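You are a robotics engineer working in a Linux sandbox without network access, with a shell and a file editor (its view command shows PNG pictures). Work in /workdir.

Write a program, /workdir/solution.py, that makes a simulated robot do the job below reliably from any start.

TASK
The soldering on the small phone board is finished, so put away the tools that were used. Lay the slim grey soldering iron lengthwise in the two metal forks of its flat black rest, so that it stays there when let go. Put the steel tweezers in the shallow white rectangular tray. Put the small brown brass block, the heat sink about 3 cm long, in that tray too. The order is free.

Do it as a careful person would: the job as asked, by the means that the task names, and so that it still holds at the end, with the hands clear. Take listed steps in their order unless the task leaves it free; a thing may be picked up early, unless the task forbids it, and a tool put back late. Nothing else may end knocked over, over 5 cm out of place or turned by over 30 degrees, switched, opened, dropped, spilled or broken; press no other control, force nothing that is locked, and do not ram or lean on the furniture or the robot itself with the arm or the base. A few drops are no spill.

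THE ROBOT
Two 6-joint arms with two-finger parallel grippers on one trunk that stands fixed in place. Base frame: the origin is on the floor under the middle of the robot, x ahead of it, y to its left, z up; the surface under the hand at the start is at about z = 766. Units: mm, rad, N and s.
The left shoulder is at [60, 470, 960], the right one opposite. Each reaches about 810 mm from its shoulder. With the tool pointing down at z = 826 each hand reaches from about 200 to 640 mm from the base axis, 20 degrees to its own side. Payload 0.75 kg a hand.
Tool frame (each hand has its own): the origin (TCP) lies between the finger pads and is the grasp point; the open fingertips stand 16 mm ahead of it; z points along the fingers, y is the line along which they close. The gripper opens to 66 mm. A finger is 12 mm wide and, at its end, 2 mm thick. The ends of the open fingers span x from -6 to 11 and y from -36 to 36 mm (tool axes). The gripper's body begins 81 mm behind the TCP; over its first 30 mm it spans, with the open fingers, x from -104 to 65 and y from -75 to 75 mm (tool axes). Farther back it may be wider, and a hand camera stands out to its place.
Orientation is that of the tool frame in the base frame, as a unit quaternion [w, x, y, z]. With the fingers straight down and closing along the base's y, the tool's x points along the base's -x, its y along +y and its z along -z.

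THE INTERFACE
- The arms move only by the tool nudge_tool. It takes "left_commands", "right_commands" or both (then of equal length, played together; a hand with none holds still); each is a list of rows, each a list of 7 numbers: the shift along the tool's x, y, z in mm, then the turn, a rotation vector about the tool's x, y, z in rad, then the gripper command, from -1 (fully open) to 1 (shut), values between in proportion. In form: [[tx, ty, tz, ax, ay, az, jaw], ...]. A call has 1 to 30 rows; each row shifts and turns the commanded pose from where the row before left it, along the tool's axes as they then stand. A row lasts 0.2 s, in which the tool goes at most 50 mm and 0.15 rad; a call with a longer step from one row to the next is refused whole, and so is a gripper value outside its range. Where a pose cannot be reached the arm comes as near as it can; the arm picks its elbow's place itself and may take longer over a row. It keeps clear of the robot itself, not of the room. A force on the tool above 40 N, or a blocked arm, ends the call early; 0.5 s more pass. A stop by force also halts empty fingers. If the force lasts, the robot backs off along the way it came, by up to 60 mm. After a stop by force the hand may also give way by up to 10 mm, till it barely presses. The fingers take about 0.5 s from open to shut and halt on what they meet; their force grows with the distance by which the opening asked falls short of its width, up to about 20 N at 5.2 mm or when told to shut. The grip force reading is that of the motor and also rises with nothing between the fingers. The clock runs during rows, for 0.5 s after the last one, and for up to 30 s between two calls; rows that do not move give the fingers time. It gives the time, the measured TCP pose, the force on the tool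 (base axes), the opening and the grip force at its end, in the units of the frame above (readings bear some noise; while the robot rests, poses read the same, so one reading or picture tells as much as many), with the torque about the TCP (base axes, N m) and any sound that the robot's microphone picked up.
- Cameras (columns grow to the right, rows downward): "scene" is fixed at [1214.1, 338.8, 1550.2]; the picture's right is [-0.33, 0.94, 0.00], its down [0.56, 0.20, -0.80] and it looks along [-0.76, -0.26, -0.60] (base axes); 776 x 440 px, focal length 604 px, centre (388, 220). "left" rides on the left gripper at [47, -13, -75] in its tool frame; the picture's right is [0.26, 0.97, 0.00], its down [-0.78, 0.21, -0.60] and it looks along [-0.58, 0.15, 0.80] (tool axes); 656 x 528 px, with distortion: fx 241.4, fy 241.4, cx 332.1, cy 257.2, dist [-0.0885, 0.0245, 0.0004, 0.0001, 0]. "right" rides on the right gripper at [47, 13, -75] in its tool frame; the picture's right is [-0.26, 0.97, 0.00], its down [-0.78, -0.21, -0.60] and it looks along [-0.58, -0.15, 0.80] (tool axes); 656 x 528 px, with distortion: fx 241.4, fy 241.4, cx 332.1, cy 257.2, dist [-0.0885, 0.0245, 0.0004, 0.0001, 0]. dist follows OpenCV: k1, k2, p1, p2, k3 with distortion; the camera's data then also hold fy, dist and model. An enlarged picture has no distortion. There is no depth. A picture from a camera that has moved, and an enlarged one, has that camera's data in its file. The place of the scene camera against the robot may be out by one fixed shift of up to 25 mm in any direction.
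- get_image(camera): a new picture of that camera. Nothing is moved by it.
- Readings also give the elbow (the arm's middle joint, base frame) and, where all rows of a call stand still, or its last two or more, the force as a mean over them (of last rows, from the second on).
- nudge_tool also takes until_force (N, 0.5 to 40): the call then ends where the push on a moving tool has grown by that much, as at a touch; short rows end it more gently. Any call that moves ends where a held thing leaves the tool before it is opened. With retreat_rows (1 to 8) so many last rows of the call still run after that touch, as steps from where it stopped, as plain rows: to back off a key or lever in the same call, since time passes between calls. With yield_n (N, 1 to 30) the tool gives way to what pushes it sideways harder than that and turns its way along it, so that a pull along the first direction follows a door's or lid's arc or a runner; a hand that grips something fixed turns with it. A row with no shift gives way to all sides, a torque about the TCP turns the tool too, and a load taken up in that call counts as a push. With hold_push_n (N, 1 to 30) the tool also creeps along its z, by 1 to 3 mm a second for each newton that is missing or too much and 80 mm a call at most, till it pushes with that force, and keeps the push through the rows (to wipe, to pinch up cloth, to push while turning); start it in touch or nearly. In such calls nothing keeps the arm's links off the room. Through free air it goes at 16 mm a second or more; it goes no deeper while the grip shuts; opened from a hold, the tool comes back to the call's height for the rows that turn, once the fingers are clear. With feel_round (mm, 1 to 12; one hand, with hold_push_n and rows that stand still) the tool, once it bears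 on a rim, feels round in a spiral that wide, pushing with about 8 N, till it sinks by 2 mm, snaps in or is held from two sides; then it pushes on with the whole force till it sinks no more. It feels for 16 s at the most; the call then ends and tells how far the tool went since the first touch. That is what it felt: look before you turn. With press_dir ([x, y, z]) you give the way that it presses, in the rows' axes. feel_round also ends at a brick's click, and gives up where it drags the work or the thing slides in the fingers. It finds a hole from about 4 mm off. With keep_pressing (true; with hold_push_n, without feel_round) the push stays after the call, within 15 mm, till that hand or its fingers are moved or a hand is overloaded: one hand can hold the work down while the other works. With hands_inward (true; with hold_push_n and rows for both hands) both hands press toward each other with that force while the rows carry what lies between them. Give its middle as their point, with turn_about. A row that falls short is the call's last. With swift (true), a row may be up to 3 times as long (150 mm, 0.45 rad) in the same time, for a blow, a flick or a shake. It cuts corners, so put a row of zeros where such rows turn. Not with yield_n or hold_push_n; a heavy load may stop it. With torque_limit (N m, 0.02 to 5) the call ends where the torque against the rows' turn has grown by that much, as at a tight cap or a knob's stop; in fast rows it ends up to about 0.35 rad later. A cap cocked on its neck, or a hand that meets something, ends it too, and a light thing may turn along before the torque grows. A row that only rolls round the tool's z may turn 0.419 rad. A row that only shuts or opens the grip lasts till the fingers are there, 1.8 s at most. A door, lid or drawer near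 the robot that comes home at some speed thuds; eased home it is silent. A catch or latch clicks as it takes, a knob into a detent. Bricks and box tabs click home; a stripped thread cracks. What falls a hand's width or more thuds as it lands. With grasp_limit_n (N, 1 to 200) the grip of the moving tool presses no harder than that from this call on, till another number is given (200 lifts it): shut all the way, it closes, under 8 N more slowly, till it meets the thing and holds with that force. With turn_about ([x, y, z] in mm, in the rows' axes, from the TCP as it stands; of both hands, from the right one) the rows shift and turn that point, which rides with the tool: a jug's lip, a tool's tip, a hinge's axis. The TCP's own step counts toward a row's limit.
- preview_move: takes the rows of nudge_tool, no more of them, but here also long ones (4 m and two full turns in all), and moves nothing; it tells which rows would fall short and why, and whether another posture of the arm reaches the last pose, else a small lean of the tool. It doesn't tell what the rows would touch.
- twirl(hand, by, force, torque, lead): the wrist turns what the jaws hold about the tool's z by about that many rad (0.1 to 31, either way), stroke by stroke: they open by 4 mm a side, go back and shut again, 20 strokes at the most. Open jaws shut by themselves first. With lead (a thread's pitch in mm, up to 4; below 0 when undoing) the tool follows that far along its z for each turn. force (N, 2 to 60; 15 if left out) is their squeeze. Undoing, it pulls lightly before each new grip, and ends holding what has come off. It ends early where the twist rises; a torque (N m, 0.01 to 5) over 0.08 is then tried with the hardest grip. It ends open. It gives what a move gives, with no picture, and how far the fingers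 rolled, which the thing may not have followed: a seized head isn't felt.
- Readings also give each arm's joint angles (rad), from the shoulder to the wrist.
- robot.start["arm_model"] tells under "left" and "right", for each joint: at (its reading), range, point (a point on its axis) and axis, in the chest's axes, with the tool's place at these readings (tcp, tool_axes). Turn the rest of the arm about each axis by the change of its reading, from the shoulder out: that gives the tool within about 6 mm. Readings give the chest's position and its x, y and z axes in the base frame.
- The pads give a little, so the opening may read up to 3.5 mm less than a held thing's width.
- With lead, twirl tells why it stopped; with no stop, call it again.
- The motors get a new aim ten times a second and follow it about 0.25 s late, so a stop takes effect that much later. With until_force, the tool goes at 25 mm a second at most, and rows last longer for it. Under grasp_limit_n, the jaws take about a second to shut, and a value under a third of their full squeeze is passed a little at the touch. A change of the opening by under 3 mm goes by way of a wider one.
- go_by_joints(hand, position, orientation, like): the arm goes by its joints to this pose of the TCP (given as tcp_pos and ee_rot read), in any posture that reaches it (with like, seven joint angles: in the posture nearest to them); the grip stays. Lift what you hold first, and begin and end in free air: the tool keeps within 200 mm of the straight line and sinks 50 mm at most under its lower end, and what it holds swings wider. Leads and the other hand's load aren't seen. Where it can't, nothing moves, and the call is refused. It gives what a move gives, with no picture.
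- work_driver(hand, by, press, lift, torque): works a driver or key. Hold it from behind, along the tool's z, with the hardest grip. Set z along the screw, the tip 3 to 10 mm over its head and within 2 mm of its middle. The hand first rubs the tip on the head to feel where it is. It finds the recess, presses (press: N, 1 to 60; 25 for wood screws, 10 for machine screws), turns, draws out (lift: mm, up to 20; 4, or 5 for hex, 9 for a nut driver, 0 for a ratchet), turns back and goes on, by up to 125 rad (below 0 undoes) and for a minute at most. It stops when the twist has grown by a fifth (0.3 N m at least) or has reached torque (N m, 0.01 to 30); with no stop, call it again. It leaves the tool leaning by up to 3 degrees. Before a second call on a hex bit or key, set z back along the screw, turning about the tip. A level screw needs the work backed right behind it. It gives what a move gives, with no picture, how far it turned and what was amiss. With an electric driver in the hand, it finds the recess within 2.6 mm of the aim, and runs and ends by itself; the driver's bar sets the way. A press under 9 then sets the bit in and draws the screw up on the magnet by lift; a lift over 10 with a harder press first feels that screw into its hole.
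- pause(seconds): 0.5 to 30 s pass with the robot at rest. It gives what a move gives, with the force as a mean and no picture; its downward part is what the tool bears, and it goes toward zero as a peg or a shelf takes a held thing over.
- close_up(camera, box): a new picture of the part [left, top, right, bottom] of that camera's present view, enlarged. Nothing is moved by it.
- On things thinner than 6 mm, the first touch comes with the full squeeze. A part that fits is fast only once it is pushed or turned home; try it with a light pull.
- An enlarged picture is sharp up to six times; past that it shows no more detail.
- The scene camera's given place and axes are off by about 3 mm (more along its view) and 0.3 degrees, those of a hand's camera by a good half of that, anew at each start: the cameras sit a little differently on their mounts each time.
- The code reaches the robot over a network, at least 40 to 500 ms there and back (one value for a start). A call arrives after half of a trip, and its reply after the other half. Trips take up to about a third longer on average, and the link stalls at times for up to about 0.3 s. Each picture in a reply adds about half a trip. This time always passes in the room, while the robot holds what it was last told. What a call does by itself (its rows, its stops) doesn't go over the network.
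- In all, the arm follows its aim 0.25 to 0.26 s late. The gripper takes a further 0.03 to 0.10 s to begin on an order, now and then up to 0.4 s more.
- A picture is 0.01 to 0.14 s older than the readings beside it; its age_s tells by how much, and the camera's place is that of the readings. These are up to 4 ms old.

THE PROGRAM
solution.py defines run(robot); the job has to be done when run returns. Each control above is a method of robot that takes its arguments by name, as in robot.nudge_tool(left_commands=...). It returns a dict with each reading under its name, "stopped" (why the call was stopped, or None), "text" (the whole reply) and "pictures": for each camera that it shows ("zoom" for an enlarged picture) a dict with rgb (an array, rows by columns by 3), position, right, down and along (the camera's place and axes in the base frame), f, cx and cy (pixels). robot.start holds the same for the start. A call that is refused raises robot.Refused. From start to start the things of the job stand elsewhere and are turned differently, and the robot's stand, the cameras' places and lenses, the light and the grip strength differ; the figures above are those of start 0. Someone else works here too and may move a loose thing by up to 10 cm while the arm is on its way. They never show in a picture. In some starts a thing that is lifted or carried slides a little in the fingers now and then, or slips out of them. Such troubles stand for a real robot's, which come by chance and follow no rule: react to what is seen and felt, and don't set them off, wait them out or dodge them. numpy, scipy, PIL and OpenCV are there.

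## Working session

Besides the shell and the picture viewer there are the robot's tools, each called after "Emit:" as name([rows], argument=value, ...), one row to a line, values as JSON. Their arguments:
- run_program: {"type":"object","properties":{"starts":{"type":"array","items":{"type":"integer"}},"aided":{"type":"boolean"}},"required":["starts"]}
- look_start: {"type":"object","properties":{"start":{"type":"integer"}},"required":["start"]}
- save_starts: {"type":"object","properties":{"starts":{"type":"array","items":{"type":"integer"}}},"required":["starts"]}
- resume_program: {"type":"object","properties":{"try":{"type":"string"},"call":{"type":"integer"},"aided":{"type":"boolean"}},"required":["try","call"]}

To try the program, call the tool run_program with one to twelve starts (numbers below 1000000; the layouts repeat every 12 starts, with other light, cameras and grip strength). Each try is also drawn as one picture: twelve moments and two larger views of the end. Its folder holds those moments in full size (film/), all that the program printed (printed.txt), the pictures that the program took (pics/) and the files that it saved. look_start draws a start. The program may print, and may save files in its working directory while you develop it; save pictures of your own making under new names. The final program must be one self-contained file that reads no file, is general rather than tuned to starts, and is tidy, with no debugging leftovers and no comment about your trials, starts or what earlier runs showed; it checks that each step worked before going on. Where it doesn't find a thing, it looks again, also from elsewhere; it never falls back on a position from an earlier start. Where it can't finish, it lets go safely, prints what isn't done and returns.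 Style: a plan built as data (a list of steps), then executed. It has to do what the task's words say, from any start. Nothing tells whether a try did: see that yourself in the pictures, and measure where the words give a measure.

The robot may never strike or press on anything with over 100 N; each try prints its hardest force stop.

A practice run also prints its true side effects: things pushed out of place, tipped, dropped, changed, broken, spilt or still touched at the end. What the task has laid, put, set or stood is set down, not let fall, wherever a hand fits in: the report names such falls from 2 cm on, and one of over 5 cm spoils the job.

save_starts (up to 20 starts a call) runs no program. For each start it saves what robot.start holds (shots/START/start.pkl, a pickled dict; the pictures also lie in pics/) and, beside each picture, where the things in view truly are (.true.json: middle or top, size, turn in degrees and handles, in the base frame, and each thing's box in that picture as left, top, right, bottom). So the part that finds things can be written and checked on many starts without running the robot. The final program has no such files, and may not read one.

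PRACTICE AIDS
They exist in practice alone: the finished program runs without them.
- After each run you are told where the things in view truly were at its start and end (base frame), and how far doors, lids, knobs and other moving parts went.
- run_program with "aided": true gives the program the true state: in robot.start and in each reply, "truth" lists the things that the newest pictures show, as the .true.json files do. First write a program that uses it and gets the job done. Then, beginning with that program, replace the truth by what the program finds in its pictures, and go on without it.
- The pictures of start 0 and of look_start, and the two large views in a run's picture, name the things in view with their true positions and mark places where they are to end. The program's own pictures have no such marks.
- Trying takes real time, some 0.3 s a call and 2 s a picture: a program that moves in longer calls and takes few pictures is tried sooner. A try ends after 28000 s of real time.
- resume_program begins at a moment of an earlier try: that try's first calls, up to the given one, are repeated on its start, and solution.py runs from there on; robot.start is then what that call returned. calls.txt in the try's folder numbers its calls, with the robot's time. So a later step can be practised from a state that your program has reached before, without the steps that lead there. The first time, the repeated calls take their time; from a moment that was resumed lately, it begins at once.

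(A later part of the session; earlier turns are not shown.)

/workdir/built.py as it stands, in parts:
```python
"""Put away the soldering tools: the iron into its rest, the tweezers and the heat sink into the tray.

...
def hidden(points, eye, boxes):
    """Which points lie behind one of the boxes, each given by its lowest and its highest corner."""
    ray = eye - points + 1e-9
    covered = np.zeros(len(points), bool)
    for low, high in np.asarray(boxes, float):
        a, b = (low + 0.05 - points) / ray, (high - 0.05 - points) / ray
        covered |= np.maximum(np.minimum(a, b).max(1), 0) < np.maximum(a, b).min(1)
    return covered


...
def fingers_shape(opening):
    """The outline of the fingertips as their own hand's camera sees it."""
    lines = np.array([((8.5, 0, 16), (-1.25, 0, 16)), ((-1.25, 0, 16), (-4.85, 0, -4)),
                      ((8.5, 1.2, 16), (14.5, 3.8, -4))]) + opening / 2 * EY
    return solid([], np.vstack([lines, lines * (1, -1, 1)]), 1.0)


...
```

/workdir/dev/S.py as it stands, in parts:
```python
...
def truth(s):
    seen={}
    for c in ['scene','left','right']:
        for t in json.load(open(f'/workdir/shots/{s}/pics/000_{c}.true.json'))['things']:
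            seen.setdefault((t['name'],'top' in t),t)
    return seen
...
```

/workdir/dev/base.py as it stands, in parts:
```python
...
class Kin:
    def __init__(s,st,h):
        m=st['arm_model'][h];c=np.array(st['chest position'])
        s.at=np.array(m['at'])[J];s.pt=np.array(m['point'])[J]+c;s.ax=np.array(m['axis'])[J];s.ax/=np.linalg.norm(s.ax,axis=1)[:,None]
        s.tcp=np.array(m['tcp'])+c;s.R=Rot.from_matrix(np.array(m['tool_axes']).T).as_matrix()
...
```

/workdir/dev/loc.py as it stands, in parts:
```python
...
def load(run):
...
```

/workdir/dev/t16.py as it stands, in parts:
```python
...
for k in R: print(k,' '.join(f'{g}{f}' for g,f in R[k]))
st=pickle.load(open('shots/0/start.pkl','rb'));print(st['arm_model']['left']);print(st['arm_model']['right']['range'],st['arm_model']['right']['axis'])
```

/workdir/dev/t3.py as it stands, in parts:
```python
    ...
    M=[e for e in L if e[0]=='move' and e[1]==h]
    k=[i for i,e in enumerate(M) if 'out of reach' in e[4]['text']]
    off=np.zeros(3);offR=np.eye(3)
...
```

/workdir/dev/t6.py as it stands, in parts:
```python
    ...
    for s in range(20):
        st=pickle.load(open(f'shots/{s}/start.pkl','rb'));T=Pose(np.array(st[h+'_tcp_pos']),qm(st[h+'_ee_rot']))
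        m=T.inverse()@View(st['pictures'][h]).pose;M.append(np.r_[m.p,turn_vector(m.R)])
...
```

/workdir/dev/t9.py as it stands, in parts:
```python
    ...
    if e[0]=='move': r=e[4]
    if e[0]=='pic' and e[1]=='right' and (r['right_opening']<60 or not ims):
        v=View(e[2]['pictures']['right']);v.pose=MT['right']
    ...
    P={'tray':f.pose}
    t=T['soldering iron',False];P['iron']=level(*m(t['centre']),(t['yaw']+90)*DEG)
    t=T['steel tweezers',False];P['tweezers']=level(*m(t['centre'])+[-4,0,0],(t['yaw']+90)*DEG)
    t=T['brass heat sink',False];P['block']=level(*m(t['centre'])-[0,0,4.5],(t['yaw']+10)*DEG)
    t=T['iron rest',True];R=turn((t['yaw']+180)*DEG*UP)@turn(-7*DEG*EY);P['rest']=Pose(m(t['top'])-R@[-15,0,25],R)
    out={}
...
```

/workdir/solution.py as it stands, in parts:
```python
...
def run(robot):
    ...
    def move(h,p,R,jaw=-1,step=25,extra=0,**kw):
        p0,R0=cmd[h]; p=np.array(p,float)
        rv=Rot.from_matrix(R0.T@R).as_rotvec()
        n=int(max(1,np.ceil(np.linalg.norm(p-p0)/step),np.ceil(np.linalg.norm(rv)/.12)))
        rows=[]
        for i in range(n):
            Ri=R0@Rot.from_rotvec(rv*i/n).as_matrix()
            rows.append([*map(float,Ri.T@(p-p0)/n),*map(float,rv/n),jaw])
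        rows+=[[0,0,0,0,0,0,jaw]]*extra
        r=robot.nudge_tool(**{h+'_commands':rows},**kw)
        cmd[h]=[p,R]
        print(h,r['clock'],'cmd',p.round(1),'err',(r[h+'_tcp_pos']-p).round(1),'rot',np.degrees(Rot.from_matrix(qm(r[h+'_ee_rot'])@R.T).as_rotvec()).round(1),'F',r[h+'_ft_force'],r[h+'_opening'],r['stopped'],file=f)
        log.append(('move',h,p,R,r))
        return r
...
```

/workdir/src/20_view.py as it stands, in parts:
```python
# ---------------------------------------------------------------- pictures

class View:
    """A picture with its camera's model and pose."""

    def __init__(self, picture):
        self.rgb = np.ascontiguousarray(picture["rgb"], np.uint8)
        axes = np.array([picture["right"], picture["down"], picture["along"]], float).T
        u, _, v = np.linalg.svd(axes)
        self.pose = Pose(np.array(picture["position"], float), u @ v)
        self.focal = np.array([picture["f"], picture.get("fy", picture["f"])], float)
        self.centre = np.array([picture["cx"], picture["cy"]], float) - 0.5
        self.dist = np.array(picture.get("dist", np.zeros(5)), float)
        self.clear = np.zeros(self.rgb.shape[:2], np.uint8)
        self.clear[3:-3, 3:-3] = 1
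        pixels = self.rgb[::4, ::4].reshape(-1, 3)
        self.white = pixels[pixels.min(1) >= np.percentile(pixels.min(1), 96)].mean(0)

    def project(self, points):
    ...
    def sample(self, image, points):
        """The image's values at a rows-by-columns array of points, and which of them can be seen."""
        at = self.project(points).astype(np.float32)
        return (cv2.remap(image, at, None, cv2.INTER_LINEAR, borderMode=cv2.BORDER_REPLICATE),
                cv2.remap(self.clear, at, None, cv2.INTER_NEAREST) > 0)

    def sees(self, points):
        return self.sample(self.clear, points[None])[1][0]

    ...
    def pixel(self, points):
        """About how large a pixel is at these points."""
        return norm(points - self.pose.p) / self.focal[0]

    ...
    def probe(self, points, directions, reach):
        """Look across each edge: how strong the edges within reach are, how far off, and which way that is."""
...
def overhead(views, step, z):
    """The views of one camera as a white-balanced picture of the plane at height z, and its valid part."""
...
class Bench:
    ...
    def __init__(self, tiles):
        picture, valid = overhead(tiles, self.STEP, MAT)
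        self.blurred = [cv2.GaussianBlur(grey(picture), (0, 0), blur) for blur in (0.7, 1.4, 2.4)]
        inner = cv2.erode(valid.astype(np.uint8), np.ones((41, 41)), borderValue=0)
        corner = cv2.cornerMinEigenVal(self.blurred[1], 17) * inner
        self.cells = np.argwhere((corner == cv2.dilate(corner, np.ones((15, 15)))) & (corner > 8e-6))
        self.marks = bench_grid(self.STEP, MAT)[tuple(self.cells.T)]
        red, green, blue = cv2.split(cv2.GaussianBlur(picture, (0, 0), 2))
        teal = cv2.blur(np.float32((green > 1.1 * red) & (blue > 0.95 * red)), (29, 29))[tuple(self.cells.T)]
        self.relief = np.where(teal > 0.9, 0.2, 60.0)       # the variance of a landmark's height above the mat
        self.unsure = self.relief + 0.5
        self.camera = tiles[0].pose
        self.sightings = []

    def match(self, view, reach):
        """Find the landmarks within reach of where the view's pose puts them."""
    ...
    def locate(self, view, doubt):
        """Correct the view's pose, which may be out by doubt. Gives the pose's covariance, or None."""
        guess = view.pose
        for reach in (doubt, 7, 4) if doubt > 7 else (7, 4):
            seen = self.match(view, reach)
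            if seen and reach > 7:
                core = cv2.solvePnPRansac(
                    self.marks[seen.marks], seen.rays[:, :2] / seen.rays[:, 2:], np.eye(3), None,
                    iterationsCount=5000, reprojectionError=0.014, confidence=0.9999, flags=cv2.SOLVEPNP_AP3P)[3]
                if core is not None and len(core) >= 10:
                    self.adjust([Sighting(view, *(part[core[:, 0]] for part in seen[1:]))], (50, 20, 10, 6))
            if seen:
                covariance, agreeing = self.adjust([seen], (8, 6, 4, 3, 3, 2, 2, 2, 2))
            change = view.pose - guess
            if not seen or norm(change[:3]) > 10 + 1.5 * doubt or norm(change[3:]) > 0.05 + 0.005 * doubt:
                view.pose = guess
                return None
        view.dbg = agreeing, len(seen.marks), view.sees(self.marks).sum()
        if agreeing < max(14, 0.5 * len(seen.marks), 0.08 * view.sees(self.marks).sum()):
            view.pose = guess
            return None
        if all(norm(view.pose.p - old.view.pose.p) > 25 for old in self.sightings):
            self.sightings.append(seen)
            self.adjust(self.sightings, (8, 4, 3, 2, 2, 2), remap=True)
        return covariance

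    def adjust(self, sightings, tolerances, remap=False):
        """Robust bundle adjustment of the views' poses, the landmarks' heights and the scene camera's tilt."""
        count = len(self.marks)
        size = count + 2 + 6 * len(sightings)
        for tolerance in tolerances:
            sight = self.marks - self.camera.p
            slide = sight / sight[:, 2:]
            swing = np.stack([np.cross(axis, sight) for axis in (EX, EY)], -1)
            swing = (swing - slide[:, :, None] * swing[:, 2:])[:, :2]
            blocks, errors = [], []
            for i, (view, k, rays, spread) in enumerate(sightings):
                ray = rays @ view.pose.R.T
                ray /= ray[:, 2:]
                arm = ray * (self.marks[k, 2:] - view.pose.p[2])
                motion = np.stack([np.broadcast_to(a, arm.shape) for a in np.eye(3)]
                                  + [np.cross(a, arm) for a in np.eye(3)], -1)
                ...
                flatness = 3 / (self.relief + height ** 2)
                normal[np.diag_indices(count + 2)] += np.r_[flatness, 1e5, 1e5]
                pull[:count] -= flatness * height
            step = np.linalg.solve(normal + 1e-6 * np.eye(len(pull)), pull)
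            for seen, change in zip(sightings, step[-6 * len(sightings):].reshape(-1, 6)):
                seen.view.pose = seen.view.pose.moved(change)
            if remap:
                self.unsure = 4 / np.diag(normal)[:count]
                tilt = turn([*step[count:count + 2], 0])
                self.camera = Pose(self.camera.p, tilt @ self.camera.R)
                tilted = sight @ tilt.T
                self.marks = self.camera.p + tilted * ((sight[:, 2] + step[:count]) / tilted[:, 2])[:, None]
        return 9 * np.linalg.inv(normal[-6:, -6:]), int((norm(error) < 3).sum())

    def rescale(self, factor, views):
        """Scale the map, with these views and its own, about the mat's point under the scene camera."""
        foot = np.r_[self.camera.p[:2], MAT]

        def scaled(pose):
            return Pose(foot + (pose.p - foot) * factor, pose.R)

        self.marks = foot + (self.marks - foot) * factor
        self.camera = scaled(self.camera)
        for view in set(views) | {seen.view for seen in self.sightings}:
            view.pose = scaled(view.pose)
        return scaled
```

```bash
cd /workdir && cat > src/10_head.py <<'E'
"""Put away the soldering tools: the iron into its rest, the tweezers and the heat sink into the tray.

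The arms' readings are too rough for this, so all is measured in a bench frame: close-ups of the
scene camera give a map of the bench, each hand picture is located against that map, and wire
models of the things are fitted to the pictures' edges. Units are mm and rad.
"""
from collections import namedtuple
from functools import cached_property
from itertools import product

import cv2
import numpy as np
from scipy import sparse

MAT = 769.5                          # height of the work mat in the bench frame
AREA = (230, 790, -330, 400)         # the part of the bench that the arms can serve: x0, x1, y0, y1
EX, EY, UP = np.eye(3)
DEG = np.pi / 180


class Setback(Exception):
    """A step did not work; the job that it belongs to may be begun again."""


# ---------------------------------------------------------------- geometry

def norm(v):
    return np.linalg.norm(v, axis=-1)


def unit(v):
    v = np.asarray(v, float)
    return v / np.maximum(norm(v), 1e-9)[..., None]


def turn(vector):
    """The rotation matrix of a rotation vector."""
    return cv2.Rodrigues(np.array(vector, float))[0]


def turn_vector(matrix):
    return cv2.Rodrigues(np.array(matrix, float))[0].ravel()


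def wrap(angle):
    return (angle + np.pi) % (2 * np.pi) - np.pi


def bearing(v):
    return np.arctan2(v[1], v[0])


def lattice(*values):
    return np.array(list(product(*values)), float)


class Pose(namedtuple("Pose", "p R")):
    """A frame: its origin p, and its axes as the columns of R."""

    def __call__(self, points):
        return np.asarray(points, float) @ self.R.T + self.p

    def __matmul__(self, other):
        return Pose(self(other.p), self.R @ other.R)

    def __sub__(self, other):
        """The shift and the turn that take the other frame to this one."""
        return np.r_[self.p - other.p, turn_vector(self.R @ other.R.T)]

    def inverse(self):
        return Pose(-self.R.T @ self.p, self.R.T)

    def moved(self, step):
        return Pose(self.p + step[:3], turn(step[3:6]) @ self.R)

    def swung(self, point, vector):
        rotation = turn(vector)
        return Pose(point + rotation @ (self.p - point), rotation @ self.R)

    def raised(self, height):
        return Pose(self.p + height * UP, self.R)


def level(x, y, z, yaw=0.0):
    return Pose(np.array([x, y, z], float), turn(yaw * UP))


def bench_grid(step, z):
    x, y = np.meshgrid(np.arange(AREA[0], AREA[1], step), np.arange(AREA[2], AREA[3], step), indexing="ij")
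    return np.stack([x, y, np.full(x.shape, z)], -1)


E
python3 - <<'E'
s=open('/workdir/src/20_view.py').read()
s=s.replace('''    def __init__(self, picture):
''','''    def __init__(self, picture, whole=None):
        """whole: for a close-up, the full view whose pose and white it shares."""
''')
s=s.replace('''        self.white = pixels[pixels.min(1) >= np.percentile(pixels.min(1), 96)].mean(0)
''','''        self.white = pixels[pixels.min(1) >= np.percentile(pixels.min(1), 96)].mean(0) + 1
        if whole:
            self.pose, self.white = whole.pose, whole.white
''')
a=s.index("        view.dbg = ");b=s.index("    def adjust(")
s=s[:a]+'''        if agreeing < max(14, 0.6 * len(seen.marks), 0.08 * view.sees(self.marks).sum()):
            view.pose = guess
            return None
        return covariance

    def settle(self, views):
        """Refine the map and the poses of these located views together."""
        for reach in (12, 5):
            sightings = [seen for seen in (self.match(view, reach) for view in views) if seen]
            self.adjust(sightings, (8, 6, 4, 3, 2, 2, 2, 2), remap=True)

'''+s[b:]
s=s.replace("        self.camera = tiles[0].pose\n        self.sightings = []\n","        self.camera = tiles[0].pose\n        self.middle = self.marks.mean(0)\n")
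s=s.replace("swing = np.stack([np.cross(axis, sight) for axis in (EX, EY)], -1)","swing = np.stack([np.cross(axis, self.marks - self.middle) for axis in (EX, EY)], -1)")
a=s.index("                tilt = turn([*step");b=s.index("        return 9 *")
s=s[:a]+'''                tilt = np.r_[step[count:count + 2], 0]
                self.camera = self.camera.swung(self.middle, tilt)
                sight = sight @ turn(tilt).T
                drop = self.marks[:, 2] + step[:count] - self.camera.p[2]
                self.marks = self.camera.p + sight * (drop / sight[:, 2])[:, None]
'''+s[b:]
a=s.index("    def rescale(")
s=s[:a]+'''    def rescale(self, factor):
        """Scale the map about its middle. Gives the function that does the same to a pose."""
        def scaled(pose):
            return Pose(self.middle + (pose.p - self.middle) * factor, pose.R)

        self.marks = self.middle + (self.marks - self.middle) * factor
        self.camera = scaled(self.camera)
        return scaled


'''
open('/workdir/src/20_view.py','w').write(s)
E
cat > src/30_shapes.py <<'E'
# ---------------------------------------------------------------- shapes
# A shape is a function of the eye's place that gives points on its visible edges, and their directions.
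# Each thing's x runs along its length, toward the tips of the iron and of the tweezers.

def along(segments, spacing=2.0):
    points, directions = [], []
    for a, b in np.asarray(segments, float):
        count = max(2, round(norm(b - a) / spacing))
        points.append(a + (b - a) * (np.arange(count)[:, None] + 0.5) / count)
        directions.append(np.tile(unit(b - a), (count, 1)))
    return np.vstack(points), np.vstack(directions)


def hidden(points, eye, boxes):
    """Which points lie behind one of the boxes, each given by its lowest and its highest corner."""
    ray = eye - points + 1e-9
    covered = np.zeros(len(points), bool)
    for low, high in np.asarray(boxes, float):
        a, b = (low + 0.05 - points) / ray, (high - 0.05 - points) / ray
        covered |= np.maximum(np.minimum(a, b).max(1), 0) < np.maximum(a, b).min(1)
    return covered


def box_edges(box):
    corners = lattice(*zip(*box))
    return [(a, b) for a in corners for b in corners if (a != b).sum() == 1 and (a <= b).all()]


def solid(boxes, segments, spacing=2.0):
    points, directions = along(segments, spacing)

    def shape(eye):
        shown = ~hidden(points, eye, boxes)
        return points[shown], directions[shown]

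    return shape


def ring(corners):
    return np.stack([corners, np.roll(corners, -1, 0)], 1)


BLOCK_SIDES, BLOCK_HALF = ring([(-11.6, 9.4, 0), (-11.5, -9.3, 0), (11.4, -7.5, 0), (13.0, 7.4, 0)]), 4.5


def block_shape(eye):
    facing = np.cross(BLOCK_SIDES[:, 1] - BLOCK_SIDES[:, 0], eye - BLOCK_SIDES[:, 0])[:, 2] < 0
    top = np.copysign(BLOCK_HALF, eye[2]) * UP
    posts = BLOCK_SIDES[facing != np.roll(facing, 1), :1] * 0.96 + [top, -top]
    return along(np.vstack([BLOCK_SIDES + top, BLOCK_SIDES[facing] - top, posts]), 1.5)


TRAY_INSIDE, TRAY_FLOOR, TRAY_RIM = np.array([58.0, 38.0]), 2.0, 12.0
TRAY_BOXES = [((-60, -40, 0), (60, 40, 2)), ((-60, -40, 0), (-58, 40, 12)), ((58, -40, 0), (60, 40, 12)),
              ((-60, -40, 0), (60, -38, 12)), ((-60, 38, 0), (60, 40, 12))]
tray_shape = solid(TRAY_BOXES, [*box_edges(((-60, -40, 0), (60, 40, 12))),
                                *ring([(58, 38, 12), (-58, 38, 12), (-58, -38, 12), (58, -38, 12)])])

FORK_SEATS, FORK_GAP, PRONG = np.array([(-56.0, 0, 16.5), (27.0, 0, 20.5)]), 11.5, 16.0
REST_BOXES = [((-85, -34.7, -6), (85, 34.7, 0))] + [
    ((x - 3, y0, z0), (x + 3, y1, z1)) for x, _, z in FORK_SEATS
    for y0, y1, z0, z1 in ((-20, 20, 0, z), (-20, -FORK_GAP, z, z + PRONG), (FORK_GAP, 20, z, z + PRONG))]
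rest_shape = solid(REST_BOXES, [edge for box in REST_BOXES for edge in box_edges(box)])

IRON_PROFILE = np.array([(-97, 3), (-63, 5.4), (-58, 6.3), (3.5, 6.8), (12, 7.3), (30, 6.8), (41, 8.2), (46, 8.2),
                         (50, 2.6), (78, 2.6), (95, 0.3)])
IRON_RINGS = lattice((-63.0, 3.5, 50.0, 78.0), np.linspace(-1, 1, 11))


def iron_radius(x):
    return np.interp(x, *IRON_PROFILE.T)


def iron_shape(eye):
    distance, facing = norm(eye[1:]), bearing(eye[1:])

    def surface(x, angle):
        return np.stack([x, iron_radius(x) * np.cos(facing + angle), iron_radius(x) * np.sin(facing + angle)], -1)

    x = np.tile(np.r_[-94:46:2.0, 52:92:2.0], 2)
    rim = np.arccos(np.minimum(iron_radius(x) / distance, 1)) * np.repeat([1, -1], len(x) // 2)
    joint, angle = IRON_RINGS.T
    points = np.vstack([surface(x, rim), surface(joint, angle)])
    return points, unit(np.vstack([surface(x + 0.5, rim), surface(joint, angle + 0.05)]) - points)


TWEEZERS_PROFILE = np.array([(-60, 4), (-42, 4.6), (-20, 5), (0, 5), (20, 4.2), (40, 2.5), (60, 0.6)])
LEAF, SPREAD = 1.4, 0.095


def tweezers_leaves(spread):
    """The outer top edges of the two leaves, which stand on edge."""
    x, z = TWEEZERS_PROFILE.T
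    return [np.c_[x, side * (LEAF + spread * np.maximum(x - x[1], 0)), z] for side in (1, -1)]


def tweezers_shape(eye, spread=SPREAD):
    near, far = tweezers_leaves(spread)
    lines = [near, far]
    if abs(eye[1]) > 0.3 * abs(eye[2]):
        lines.append(near * (1, 1, -1))
    if spread and abs(eye[1]) < 3 * abs(eye[2]):
        lines += [near[2:] - LEAF * EY, far[2:] + LEAF * EY]
    sides = along([pair for line in lines for pair in zip(line, line[1:])])
    ends = along([(near[0], far[0]), (near[-1], near[-1] - LEAF * EY), (far[-1], far[-1] + LEAF * EY)], 0.3)
    return [np.vstack(part) * np.copysign(1, [1, eye[1], eye[2]]) for part in zip(sides, ends)]


def shut_tweezers_shape(eye):
    return tweezers_shape(eye, 0)


# The gripper, in the tool frame.
WIDE = 66.0
PAD = np.array([3.6, 0.0, 12.5])
TIP_CORNERS = np.array([(-1.25, 0, 16), (8.5, 0, 16)])
BODY = [lattice((-30, 30), (-76, 76), (-135, -70)), lattice((-104, 0), (-35, 35), (-150, -81)),
        lattice((0, 66), (-35, 35), (-150, -72)), lattice((-45, 45), (-45, 45), (-260, -120))]


def fingers_shape(opening):
    """The outline of the fingertips as their own hand's camera sees it."""
    lines = np.array([TIP_CORNERS, ((-1.25, 0, 16), (-4.85, 0, -4)), ((8.5, 1.2, 16), (14.5, 3.8, -4))])
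    lines = lines + opening / 2 * EY
    return solid([], np.vstack([lines, lines * (1, -1, 1)]), 1.0)


def finger_parts(opening, own_camera):
    """Convex point sets that hold what the gripper hides from its own camera, or from another."""
    tip = lattice((-2.5, 9.5), (-0.7, 2), (17,))
    knee = lattice((-13, 26), (-0.7, 10), (-36,))
    root = np.vstack([lattice((-16, 32), (-1, 14), (-34, -52)),
                      lattice((-200 if own_camera else -30, 28), (-3, 30), (-72,))])
    parts = [(np.vstack(part) + opening / 2 * EY) * (1, side, 1)
             for side in (1, -1) for part in ((tip, knee), (knee, root))]
    return parts if own_camera else parts + BODY


# ---------------------------------------------------------------- kinds of things

def tone(rgb):
    """Log brightness, redness and blueness of white-balanced colours."""
    logs = np.log(rgb + 0.03)
    return np.stack([logs.mean(-1), logs[..., 0] - logs[..., 1], logs[..., 2] - logs[..., 1]], -1)


class Paint(namedtuple("Paint", "tone tolerance")):
    def likeness(self, tones):
        return 1 / (1 + norm((tones - self.tone) / self.tolerance) ** 4)


SLATE = Paint((-0.7, -0.08, 0.17), (0.45, 0.1, 0.1))
BLACK = Paint((-1.2, -0.02, 0.02), (0.4, 0.09, 0.11))
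BRASS = Paint((-0.95, 0.05, -0.35), (0.45, 0.15, 0.18))
WHITE = Paint((-0.1, -0.02, -0.02), (0.3, 0.1, 0.1))
STEEL = Paint((-0.6, 0.0, -0.12), (0.8, 0.2, 0.3))

Hold = namedtuple("Hold", "point across width")        # a place to grip a thing, in its frame


class Kind:
    """What is known of a thing beforehand.

    paints: its colours, each with points that show it.  stances: the ways in which it may lie on level ground.
    boxes: what it hides other things behind.  holds: where to grip it.  gripped: its shape in the fingers.
    """

    def __init__(self, name, shape, paints, stances, boxes=(), holds=(), gripped=None, rolls=False):
        self.name, self.shape, self.paints, self.stances = name, shape, paints, stances
        self.boxes, self.holds, self.gripped, self.rolls = boxes, holds, gripped or shape, rolls
        self.points = np.vstack([shape(eye)[0] for eye in lattice((0,), (-900, 1, 900), (-900, 1, 900))
                                 if norm(eye) > 9])
        self.radius = norm(self.points).max()


def on_side(height, axis, pitch=0.0):
    return Pose(height * UP, turn(pitch * EY) @ turn(np.pi / 2 * axis))


TRAY = Kind("tray", tray_shape, [(WHITE, lattice(range(-45, 46, 15), (-24, 0, 24), (2,)))],
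            [level(0, 0, -2)], TRAY_BOXES)
REST = Kind("iron rest", rest_shape, [(BLACK, lattice((-76, -35, -15, 5, 58, 76), (-26, 0, 26), (0,)))],
            [level(0, 0, 14)], REST_BOXES)
IRON = Kind("soldering iron", iron_shape,
            [(SLATE, lattice(range(-56, 0, 6), (0,), (0,))), (BLACK, lattice(range(10, 45, 6), (0,), (0,)))],
            [level(0, 0, 7)], holds=[Hold((-22, 0, 0), EY, 13.2)], rolls=True)
TWEEZERS = Kind("tweezers", tweezers_shape, [(STEEL, lattice(range(-58, -35, 3), (0,), (3,)))],
                [level(0, 0, 5), on_side(5.4, EX, -SPREAD)], gripped=shut_tweezers_shape,
                holds=[Hold((0, 0, 0), EY, 11.0), Hold((0, 0, 0), UP, 10.0)])
BLOCK = Kind("heat sink", block_shape, [(BRASS, lattice((-8, -3, 3, 8), (-4, 0, 4), (4,)))],
             [level(0, 0, BLOCK_HALF), on_side(8.5, EX)],
             holds=[Hold((0, 0, 0), EY, 17.5), Hold((0, 0, 0), EX, 24.5), Hold((0, 0, 0), UP, 9.0)])


E
cat > src/40_find.py <<'E'
# ---------------------------------------------------------------- finding things in pictures

Fit = namedtuple("Fit", "pose support scale")


def fit(shape, pose, views, freedom, reach=3.0, axes=None, screens=(), stretch=1e-6):
    """Fit a shape to the views' edges; the support, from 0 to 1, is how much of it they show.

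    freedom: how far it is expected to stray along and about the axes, which are its own unless given.
    screens: things, as kind and pose, that may hide it.  stretch: how far its scale may stray.
    """
    def outline(view):
        points, directions = shape(pose.inverse()(view.pose.p) / scale)
        points = pose(points * scale)
        shown = view.sees(points)
        for kind, place in screens:
            shown &= ~hidden(place.inverse()(points + UP), place.inverse()(view.pose.p), kind.boxes[1:])
        return points[shown], directions[shown] @ pose.R.T

    first, scale, support = pose, 1.0, 0.0
    frame = np.eye(7)
    frame[:3, :3] = frame[3:6, 3:6] = pose.R if axes is None else axes
    stiffness = frame / np.r_[freedom, stretch] ** 2 @ frame.T
    views = [view for view in views if len(outline(view)[0]) > 8]
    for width in np.r_[np.geomspace(reach, 0.5, 12), 0.5, 0.5]:
        normal, pull = stiffness, stiffness @ np.r_[first - pose, 1 - scale]
        answers = [np.zeros(10)]
        for view in views:
            points, directions = outline(view)
            if len(points):
                answer, offset, across, usable = view.probe(points, directions, width)
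                arm = points - pose.p
                slope = np.c_[across, np.cross(arm, across), (arm * across).sum(1)]
                weight = answer * usable / (width ** 2 + view.pixel(points) ** 2) / 3
                normal, pull = normal + slope.T * weight @ slope, pull + slope.T @ (weight * offset)
                answers.append(answer[usable])
        step = np.linalg.solve(normal, pull)
        pose, scale, support = pose.moved(step), scale + step[6], np.concatenate(answers).mean()
    return Fit(pose, support, scale)


def best(fits):
    return max(fits, key=lambda found: found.support)


def colouring(kind, pose, views):
    """How well, from 0 to 1, the views show the thing's colours at this pose."""
    shares = []
    for paint, points in kind.paints:
        samples = [(view.sample(view.rgb, pose(points)[None]), view.white) for view in views]
        likeness = np.concatenate([paint.likeness(tone(rgb[seen] / white)) for (rgb, seen), white in samples])
        shares.append(likeness.sum() / (len(likeness) + 1))
    return np.mean(shares)


class TopView:
    """What one camera shows of the bench, laid out from above: its colours, and its edges by direction."""

    HEIGHT, CELL, DIRECTIONS, MARGIN = MAT + 9, 2, 12, 56

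    def __init__(self, views):
        picture, valid = overhead(views, 1.0, self.HEIGHT)
        valid = cv2.erode(valid.astype(np.uint8), np.ones((5, 5)))
        self.eye, self.tones = views[0].pose.p, tone(picture[::self.CELL, ::self.CELL])
        dx, dy = (cv2.Sobel(np.log(picture + 0.12), -1, *order, scale=1 / 8) for order in ((0, 1), (1, 0)))
        self.edges = []
        for angle in np.arange(self.DIRECTIONS) * np.pi / self.DIRECTIONS:
            c, s = float(np.cos(angle)), float(np.sin(angle))
            strength = np.maximum(norm(dx * s - dy * c) - 1.5 * norm(dx * c + dy * s), 0) * valid
            edge = cv2.dilate(strength ** 2 / (strength ** 2 + 0.04 ** 2), np.ones((3, 3)))
            edge -= 0.7 * cv2.blur(edge, (21, 21))
            self.edges.append(np.pad(edge[::self.CELL, ::self.CELL], self.MARGIN))

    def candidates(self, kind, stance, count):
        """The likeliest poses of a thing, each with its score."""
        rows, columns = self.tones.shape[:2]

        def mean(layers, points):
            cells = (points[:, :2] / self.CELL).round().astype(int) + self.MARGIN
            return sum(layer[i:i + rows, j:j + columns] for layer, (i, j) in zip(layers, cells)) / len(cells)

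        points, directions = kind.shape(stance.inverse()(1e4 * UP))
        some = slice(None, None, 1 + len(points) // 90)
        colours = [(np.pad(paint.likeness(self.tones).astype(np.float32), self.MARGIN), spots)
                   for paint, spots in kind.paints]
        top, yaws = np.zeros((rows, columns), np.float32), np.zeros((rows, columns))
        for yaw in np.arange(0, 2 * np.pi, 2.5 / kind.radius):
            rotation = turn(yaw * UP) @ stance.R
            bins = (bearing(rotation @ directions[some].T) * self.DIRECTIONS / np.pi).round().astype(int)
            outline = mean([self.edges[k % self.DIRECTIONS] for k in bins], points[some] @ rotation.T)
            colour = sum(mean([layer] * len(spots), spots @ rotation.T) for layer, spots in colours) / len(colours)
            score = (outline + 0.1) * (colour + 0.3)
            yaws[score > top], top = yaw, np.maximum(top, score)
        peaks = np.argwhere(top >= np.maximum(cv2.dilate(top, np.ones((9, 9))), 0.03))
        peaks = sorted(map(tuple, peaks), key=lambda cell: -top[cell])[:count]
        rise = (MAT + stance(points)[:, 2].mean() - self.HEIGHT) / (self.eye[2] - self.HEIGHT)
        spots = [np.multiply(cell, self.CELL) + AREA[::2] for cell in peaks]
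        return [(top[cell], level(*(spot + rise * (self.eye[:2] - spot)), MAT, yaws[cell]) @ stance)
                for cell, spot in zip(peaks, spots)]


def refit(kind, pose, views, screens=(), reach=4.0):
    freedom = (9, 9, 6, 1e-3 if kind.rolls else 0.08, 0.1, 0.15)
    return fit(kind.shape, pose, views, freedom, reach, screens=screens)


def polish(kind, found, views, screens=()):
    """Try the poses that a fit is easily mistaken for: end for end, and shifted along the thing's length."""
    for steps in ([level(0, 0, 0, np.pi)], [level(x * kind.radius, 0, 0) for x in (-0.12, -0.05, 0.05, 0.12)],
                  [Pose(0 * UP, turn(tilt * EY)) for tilt in (-0.08, 0, 0.08)]):
        found = best([found] + [refit(kind, found.pose @ step, views, screens, 2.5) for step in steps])
    return found


def detect(kind, tops, views, screens=()):
    """Search the whole bench for a thing. Gives its pose, or None."""
    def worth(found):
        return found.support * min(1.0, 0.4 + colouring(kind, found.pose, views))

    options = [(score, pose, top.eye) for top in tops for stance in kind.stances
               for score, pose in top.candidates(kind, stance, 4)]
    options = sorted(options, key=lambda option: -option[0])[:10]
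    fits = []
    for rise, (_, pose, eye) in product((0, 9, -7, 20), options):
        ray = eye - pose.p
        fits.append(refit(kind, Pose(pose.p + ray * rise / ray[2], pose.R), views, screens))
        if len(fits) >= 4 and max(map(worth, fits[-4:])) > 0.58:
            break
    found = fits and polish(kind, max(fits, key=worth), views, screens)
    LOG("detect", kind.name, [round(float(o[0]), 2) for o in options], [round(worth(f), 2) for f in fits], found and (worth(found), found.pose))  #DEV
    return found.pose if found and worth(found) > 0.42 else None


E
cat > src/50_arm.py <<'E'
# ---------------------------------------------------------------- the arms

def pointing(yaw, lean=0.0, roll=0.0):
    """Tool axes with the fingers down and the camera looking toward yaw; lean swings the fingers that way."""
    return turn(yaw * UP) @ turn(roll * EX) @ turn(-lean * EY) @ np.diag([-1.0, 1, -1])


Fix = namedtuple("Fix", "read view covariance")


class Arm:
    """One arm, moved to poses of the bench frame in spite of its soft joints and its rough readings."""

    # How far the command must lead each joint to turn it backward, and forward, against friction and weight.
    LEADS = np.array([(-3, -28, -2, -4, -13, -4), (3, 15, 14, 4, -2, 4)]) / 1000
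    # Expected errors of the readings: of the six joints, and the shift and the turn of the bench frame.
    DOUBTS = np.r_[np.array([0.7, 0.7, 0.9, 2.2, 2.2, 2.6]) * DEG, 18, 18, 5, 0.01, 0.01, 0.01]

    def __init__(self, robot, name):
        self.robot, self.name, self.side = robot, name, 1 if name == "left" else -1
        model = robot.start["arm_model"][name]
        joints = np.vstack([np.array(model["point"])[[1, 3, 5]], model["tcp"]]) + robot.start["chest position"]
        self.shoulder, self.links = joints[0], norm(np.diff(joints, axis=0))
        self.note(robot.start)
        self.command, self.jaw = self.read, -1.0
        self.mount = self.read.inverse() @ View(robot.start["pictures"][name]).pose
        self.leads, self.fixes = self.LEADS.copy(), []
        self.load, self.grip = None, None           # the kind of thing held, and its pose in the tool frame

    def note(self, reply):
        w, *v = reply[self.name + "_ee_rot"]
        self.read = Pose(np.array(reply[self.name + "_tcp_pos"], float), turn(unit(v) * 2 * np.arctan2(norm(v), w)))
        self.opening = reply[self.name + "_opening"]

    def wrist(self, tool):
        return tool.p - self.links[2] * tool.R[:, 2]

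    def joints(self, tool):
        """The joints' angles, axes and points for a tool pose, with the elbow up."""
        upper, lower, _ = self.links
        wrist, fingers = self.wrist(tool), tool.R[:, 2]
        span = norm(wrist - self.shoulder)
        ahead, side, _ = turn(bearing(wrist - self.shoulder) * UP).T
        rise = np.arccos(np.clip((upper ** 2 + span ** 2 - lower ** 2) / (2 * upper * span), -1, 1))
        elbow = self.shoulder + turn(-rise * side) @ (wrist - self.shoulder) * upper / span
        forearm = unit(wrist - elbow)
        hinge = unit(np.cross(forearm, fingers))
        axes = np.array([UP, side, side, forearm, hinge, fingers])
        before = np.array([EX, UP, elbow - self.shoulder, side, forearm, hinge])
        after = np.array([ahead, elbow - self.shoulder, forearm, hinge, fingers, tool.R[:, 1]])
        angles = np.arctan2((np.cross(before, after) * axes).sum(1), (before * after).sum(1))
        return angles, axes, np.array([self.shoulder, self.shoulder, elbow, wrist, wrist, wrist])

    def strain(self, tool):
        """How awkward a pose, as it would be read, is for the arm: 0 when easy, infinite when out of the question."""
        angles = self.joints(tool)[0]
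        span = norm(self.wrist(tool) - self.shoulder)
        if span > 592 or angles[1] > 1.45 or not 0.15 < angles[4] < 2.1 or abs(angles[5]) > 2.85:
            return np.inf
        return (max(0, span - 515) / 25) ** 2 + (max(0, 0.6 - angles[4]) / 0.2) ** 2 + (angles[5] / 2.4) ** 4

    def error(self, read):
        """What must be added to a read pose to get the true one, as the located pictures, the near ones most, tell."""
        def basis(pose):
            _, axes, points = self.joints(pose)
            axes, points = np.vstack([axes, np.eye(3)]), np.vstack([points, np.tile([450, 0, MAT], (3, 1))])
            turns = np.hstack([np.cross(axes, pose.p - points), axes]).T
            return np.hstack([turns[:, :6], np.eye(6, 3), turns[:, 6:]])

        normal, pull = np.diag(self.DOUBTS ** -2), np.zeros(12)
        for fix in self.fixes:
            tool = fix.view.pose @ self.mount.inverse()
            lever = np.eye(6)
            lever[:3, 3:] = np.cross(np.eye(3), tool.p - fix.view.pose.p).T
            away = norm((read - fix.read) * np.repeat([1, 100], 3))
            unmodelled = np.diag(np.repeat([0.15, 0.001], 3) * (1 + away / 25)) ** 2
            slope = basis(fix.read)
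            weighted = slope.T @ np.linalg.inv(lever @ fix.covariance @ lever.T + unmodelled)
            normal, pull = normal + weighted @ slope, pull + weighted @ (tool - fix.read)
        return basis(read) @ np.linalg.solve(normal, pull)

    @property
    def tool(self):
        return self.read.moved(self.error(self.read))

    def reading(self, tool):
        """What the arm will read when the tool is at this pose."""
        return tool.moved(-self.error(tool.moved(-self.error(tool))))

    def led(self, pose, leads):
        """The command whose joints lead those of the pose by so much."""
        _, axes, points = self.joints(pose)
        for point, vector in zip(points[::-1], (axes * leads[:, None])[::-1]):
            pose = pose.swung(point, vector)
        return pose

    def send(self, commands, jaws=None):
        """Play the commanded poses, a row each. Gives whether they ran to their end."""
        rows = []
        for k, pose in enumerate(commands):
            step = self.command.inverse() @ pose
            self.command, self.jaw = pose, self.jaw if jaws is None else jaws[k]
            rows.append([float(value) for value in (*step.p, *turn_vector(step.R), self.jaw)])
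            if len(rows) == 30 or k == len(commands) - 1:
                reply = self.robot.nudge_tool(**{self.name + "_commands": rows})
                self.note(reply)
                if reply["stopped"] or "out of reach" in reply["text"]:
                    LOG("STOP", reply["stopped"], reply["text"][reply["text"].find("chest axes"):])  #DEV
                    self.command = self.read
                    return False
                rows = []
        return True

    def path(self, aim, pace):
        """Poses from here to the aim, in a straight line, turning the way that the wrist can."""
        start = self.read

        def heading(pose):
            outward = bearing(pose.p - self.shoulder)
            return outward + wrap(bearing(pose.R[:, 1]) - np.pi / 2 - outward)

        spin = (heading(aim) - heading(start)) * UP
        tilt = turn_vector(turn(-spin) @ aim.R @ start.R.T)
        length = max(norm(aim.p - start.p), 280 * (norm(spin) + norm(tilt)))
        shares = (1 - np.cos(np.linspace(0, np.pi, 3 + int(np.pi / 2 * length / pace)))) / 2
        return [Pose(start.p + s * (aim.p - start.p), turn(s * spin) @ turn(s * tilt) @ start.R) for s in shares]

    def stroke(self, aim, pace):
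        """Go to a read pose once, each joint led by its friction, and learn from where the joints come to rest."""
        path = self.path(aim, pace)
        angles = np.array([self.joints(pose)[0] for pose in path])
        steps = np.diff(angles, axis=0)
        ways = np.sign(steps) * (abs(steps).sum(0) > [0.0005, 0.0006, 0.001, 0.002, 0.002, 0.003])
        middle, half = self.leads.mean(0), np.diff(self.leads, axis=0)[0] / 2
        commands = [self.led(pose, middle + half * way) for pose, way in zip(path, [ways[0] * 0.8, *ways])]
        if not self.send(commands + [commands[-1], self.led(aim, middle)]):
            return False
        short = angles[-1] - self.joints(self.read)[0]
        self.leads = np.clip(self.leads + 0.8 * short * (ways[-1] == [[-1], [1]]),
                             self.LEADS - 0.016, self.LEADS + 0.016)
        LOG("  stroke", self.name, len(commands), ways[-1].astype(int), (short * 1000).round(1), "miss", (aim - self.read)[:3], quiet=1)  #DEV
        return True

    def move(self, tool, pace=28.0, within=6.0, strokes=5):
        """Bring the tool to a pose of the bench frame. pace: the longest step, in mm a row."""
        aim, stops = self.reading(tool), 0
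        if norm(self.wrist(aim) - self.shoulder) > self.links[:2].sum() - 6:
            raise Setback(f"the {self.name} arm does not reach")
        for _ in range(strokes):
            stops += not self.stroke(aim, pace)
            miss = norm((aim - self.read) * np.repeat([1, 60], 3))
            if miss < within or stops > 2:
                break
        if miss > within + 12:
            raise Setback(f"the {self.name} arm was held up")

    def open(self, opening, rows=1):
        jaws = np.linspace(1 - 2 * self.opening / WIDE, 1 - 2 * opening / WIDE, rows + 1).clip(-1, 1)
        self.send([self.command] * (rows + 2), [*jaws[1:], jaws[-1], jaws[-1]])


E
python3 - <<'E'
import pickle,numpy as np,sys
sys.path.insert(0,'/workdir/dev')
from S import *
class R: pass
L=pickle.load(open('/workdir/runs/004_start9/log.pkl','rb'))
r=R();r.start=L[0][1]
A={h:Arm(r,h) for h in('left','right')};print(A['left'].links)
np.set_printoptions(precision=3)
for e in [e for e in L if e[0]=='move'][::7]:
    a=A[e[1]];a.note(e[4]);print(e[1],a.joints(a.read)[0],np.array(e[4][e[1]+'_joint angles'])[[0,1,3,4,5,6]],norm(a.wrist(a.read)-a.shoulder).round())
E
```

```text
[305.9  299.97 199.81]
left [-0.883  0.361  1.169  0.003  1.627 -0.881] [ 0.883  0.164  1.365 -0.002  1.627  0.881] 505.0
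right [ 1.178  0.89   0.851 -0.003  1.415 -0.381] [ 1.178  0.695  1.045 -0.002  1.417 -0.384] 552.0
right [ 1.183  0.916  0.935 -0.005  1.301  1.179] [ 1.183  0.721  1.131 -0.003  1.302  1.176] 541.0
right [ 1.101  0.835  1.082 -0.06   1.276  0.095] [ 1.101  0.639  1.279 -0.059  1.276  0.093] 519.0
right [ 0.951  0.913  0.892 -0.014  1.268  1.428] [ 0.953  0.717  1.087 -0.016  1.269  1.428] 547.0
right [ 0.955  0.995  0.7   -0.012  1.495  1.455] [ 0.955  0.798  0.899 -0.012  1.494  1.456] 569.0
left [-0.857  0.443  1.597 -0.002  1.122  0.706] [ 0.859  0.246  1.792  0.     1.122 -0.705] 423.0
left [-0.862  0.505  1.664 -0.     0.996 -0.859] [0.862 0.311 1.859 0.    0.998 0.859] 408.0
left [-0.775  0.791  1.331 -0.02   0.993 -2.185] [0.775 0.595 1.527 0.021 0.995 2.185] 477.0
left [-0.707  0.99   0.953  0.106  0.858 -0.198] [ 0.707  0.794  1.15  -0.106  0.859  0.197] 538.0
left [-0.665  0.969  1.024 -0.002  0.774 -0.038] [0.665 0.773 1.218 0.002 0.775 0.037] 528.0
```

```bash
cd /workdir && python3 - <<'E'
import sys;sys.path.insert(0,'dev')
from S import *
for k,t in truth(0).items():
    p=t.get('centre',t.get('top'))
    if 280<p[0]<720 and -200<p[1]<420: print(k[0],'T' if k[1] else '',p,t.get('size'),t.get('yaw'),end=' | ')
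E
```

```text
soldering iron  [362.0, -36.0, 776.0] [18.0, 191.0, 17.0] -27.0 | iron rest T [446.0, -51.0, 803.0] [200.0, 22.0] 150.0 | steel tweezers  [411.0, 149.0, 775.0] [12.0, 120.0, 10.0] 173.0 | parts tray T [460.0, 220.0, 770.0] [110.0, 70.0] -92.0 | brass heat sink  [596.0, 89.0, 774.0] [27.0, 21.0, 9.0] -32.0 | iron rest  [457.0, -57.0, 801.0] [70.0, 170.0, 43.0] -119.0 | dirty usb cable  [454.0, -117.0, 771.0] None None | round opening pick  [445.0, -150.0, 770.0] [38.0, 43.0, 1.0] -90.0 | red backing film  [465.0, -140.0, 770.0] [57.0, 76.0, 0.0] -90.0 | sim holder  [400.0, 74.0, 772.0] [16.0, 14.0, 2.0] -83.0 | shield can  [424.0, 66.0, 772.0] [8.0, 8.0, 2.0] -83.0 | brown usb-c plug  [495.0, -168.0, 769.0] [10.0, 6.0, 17.0] -76.0 | 
```

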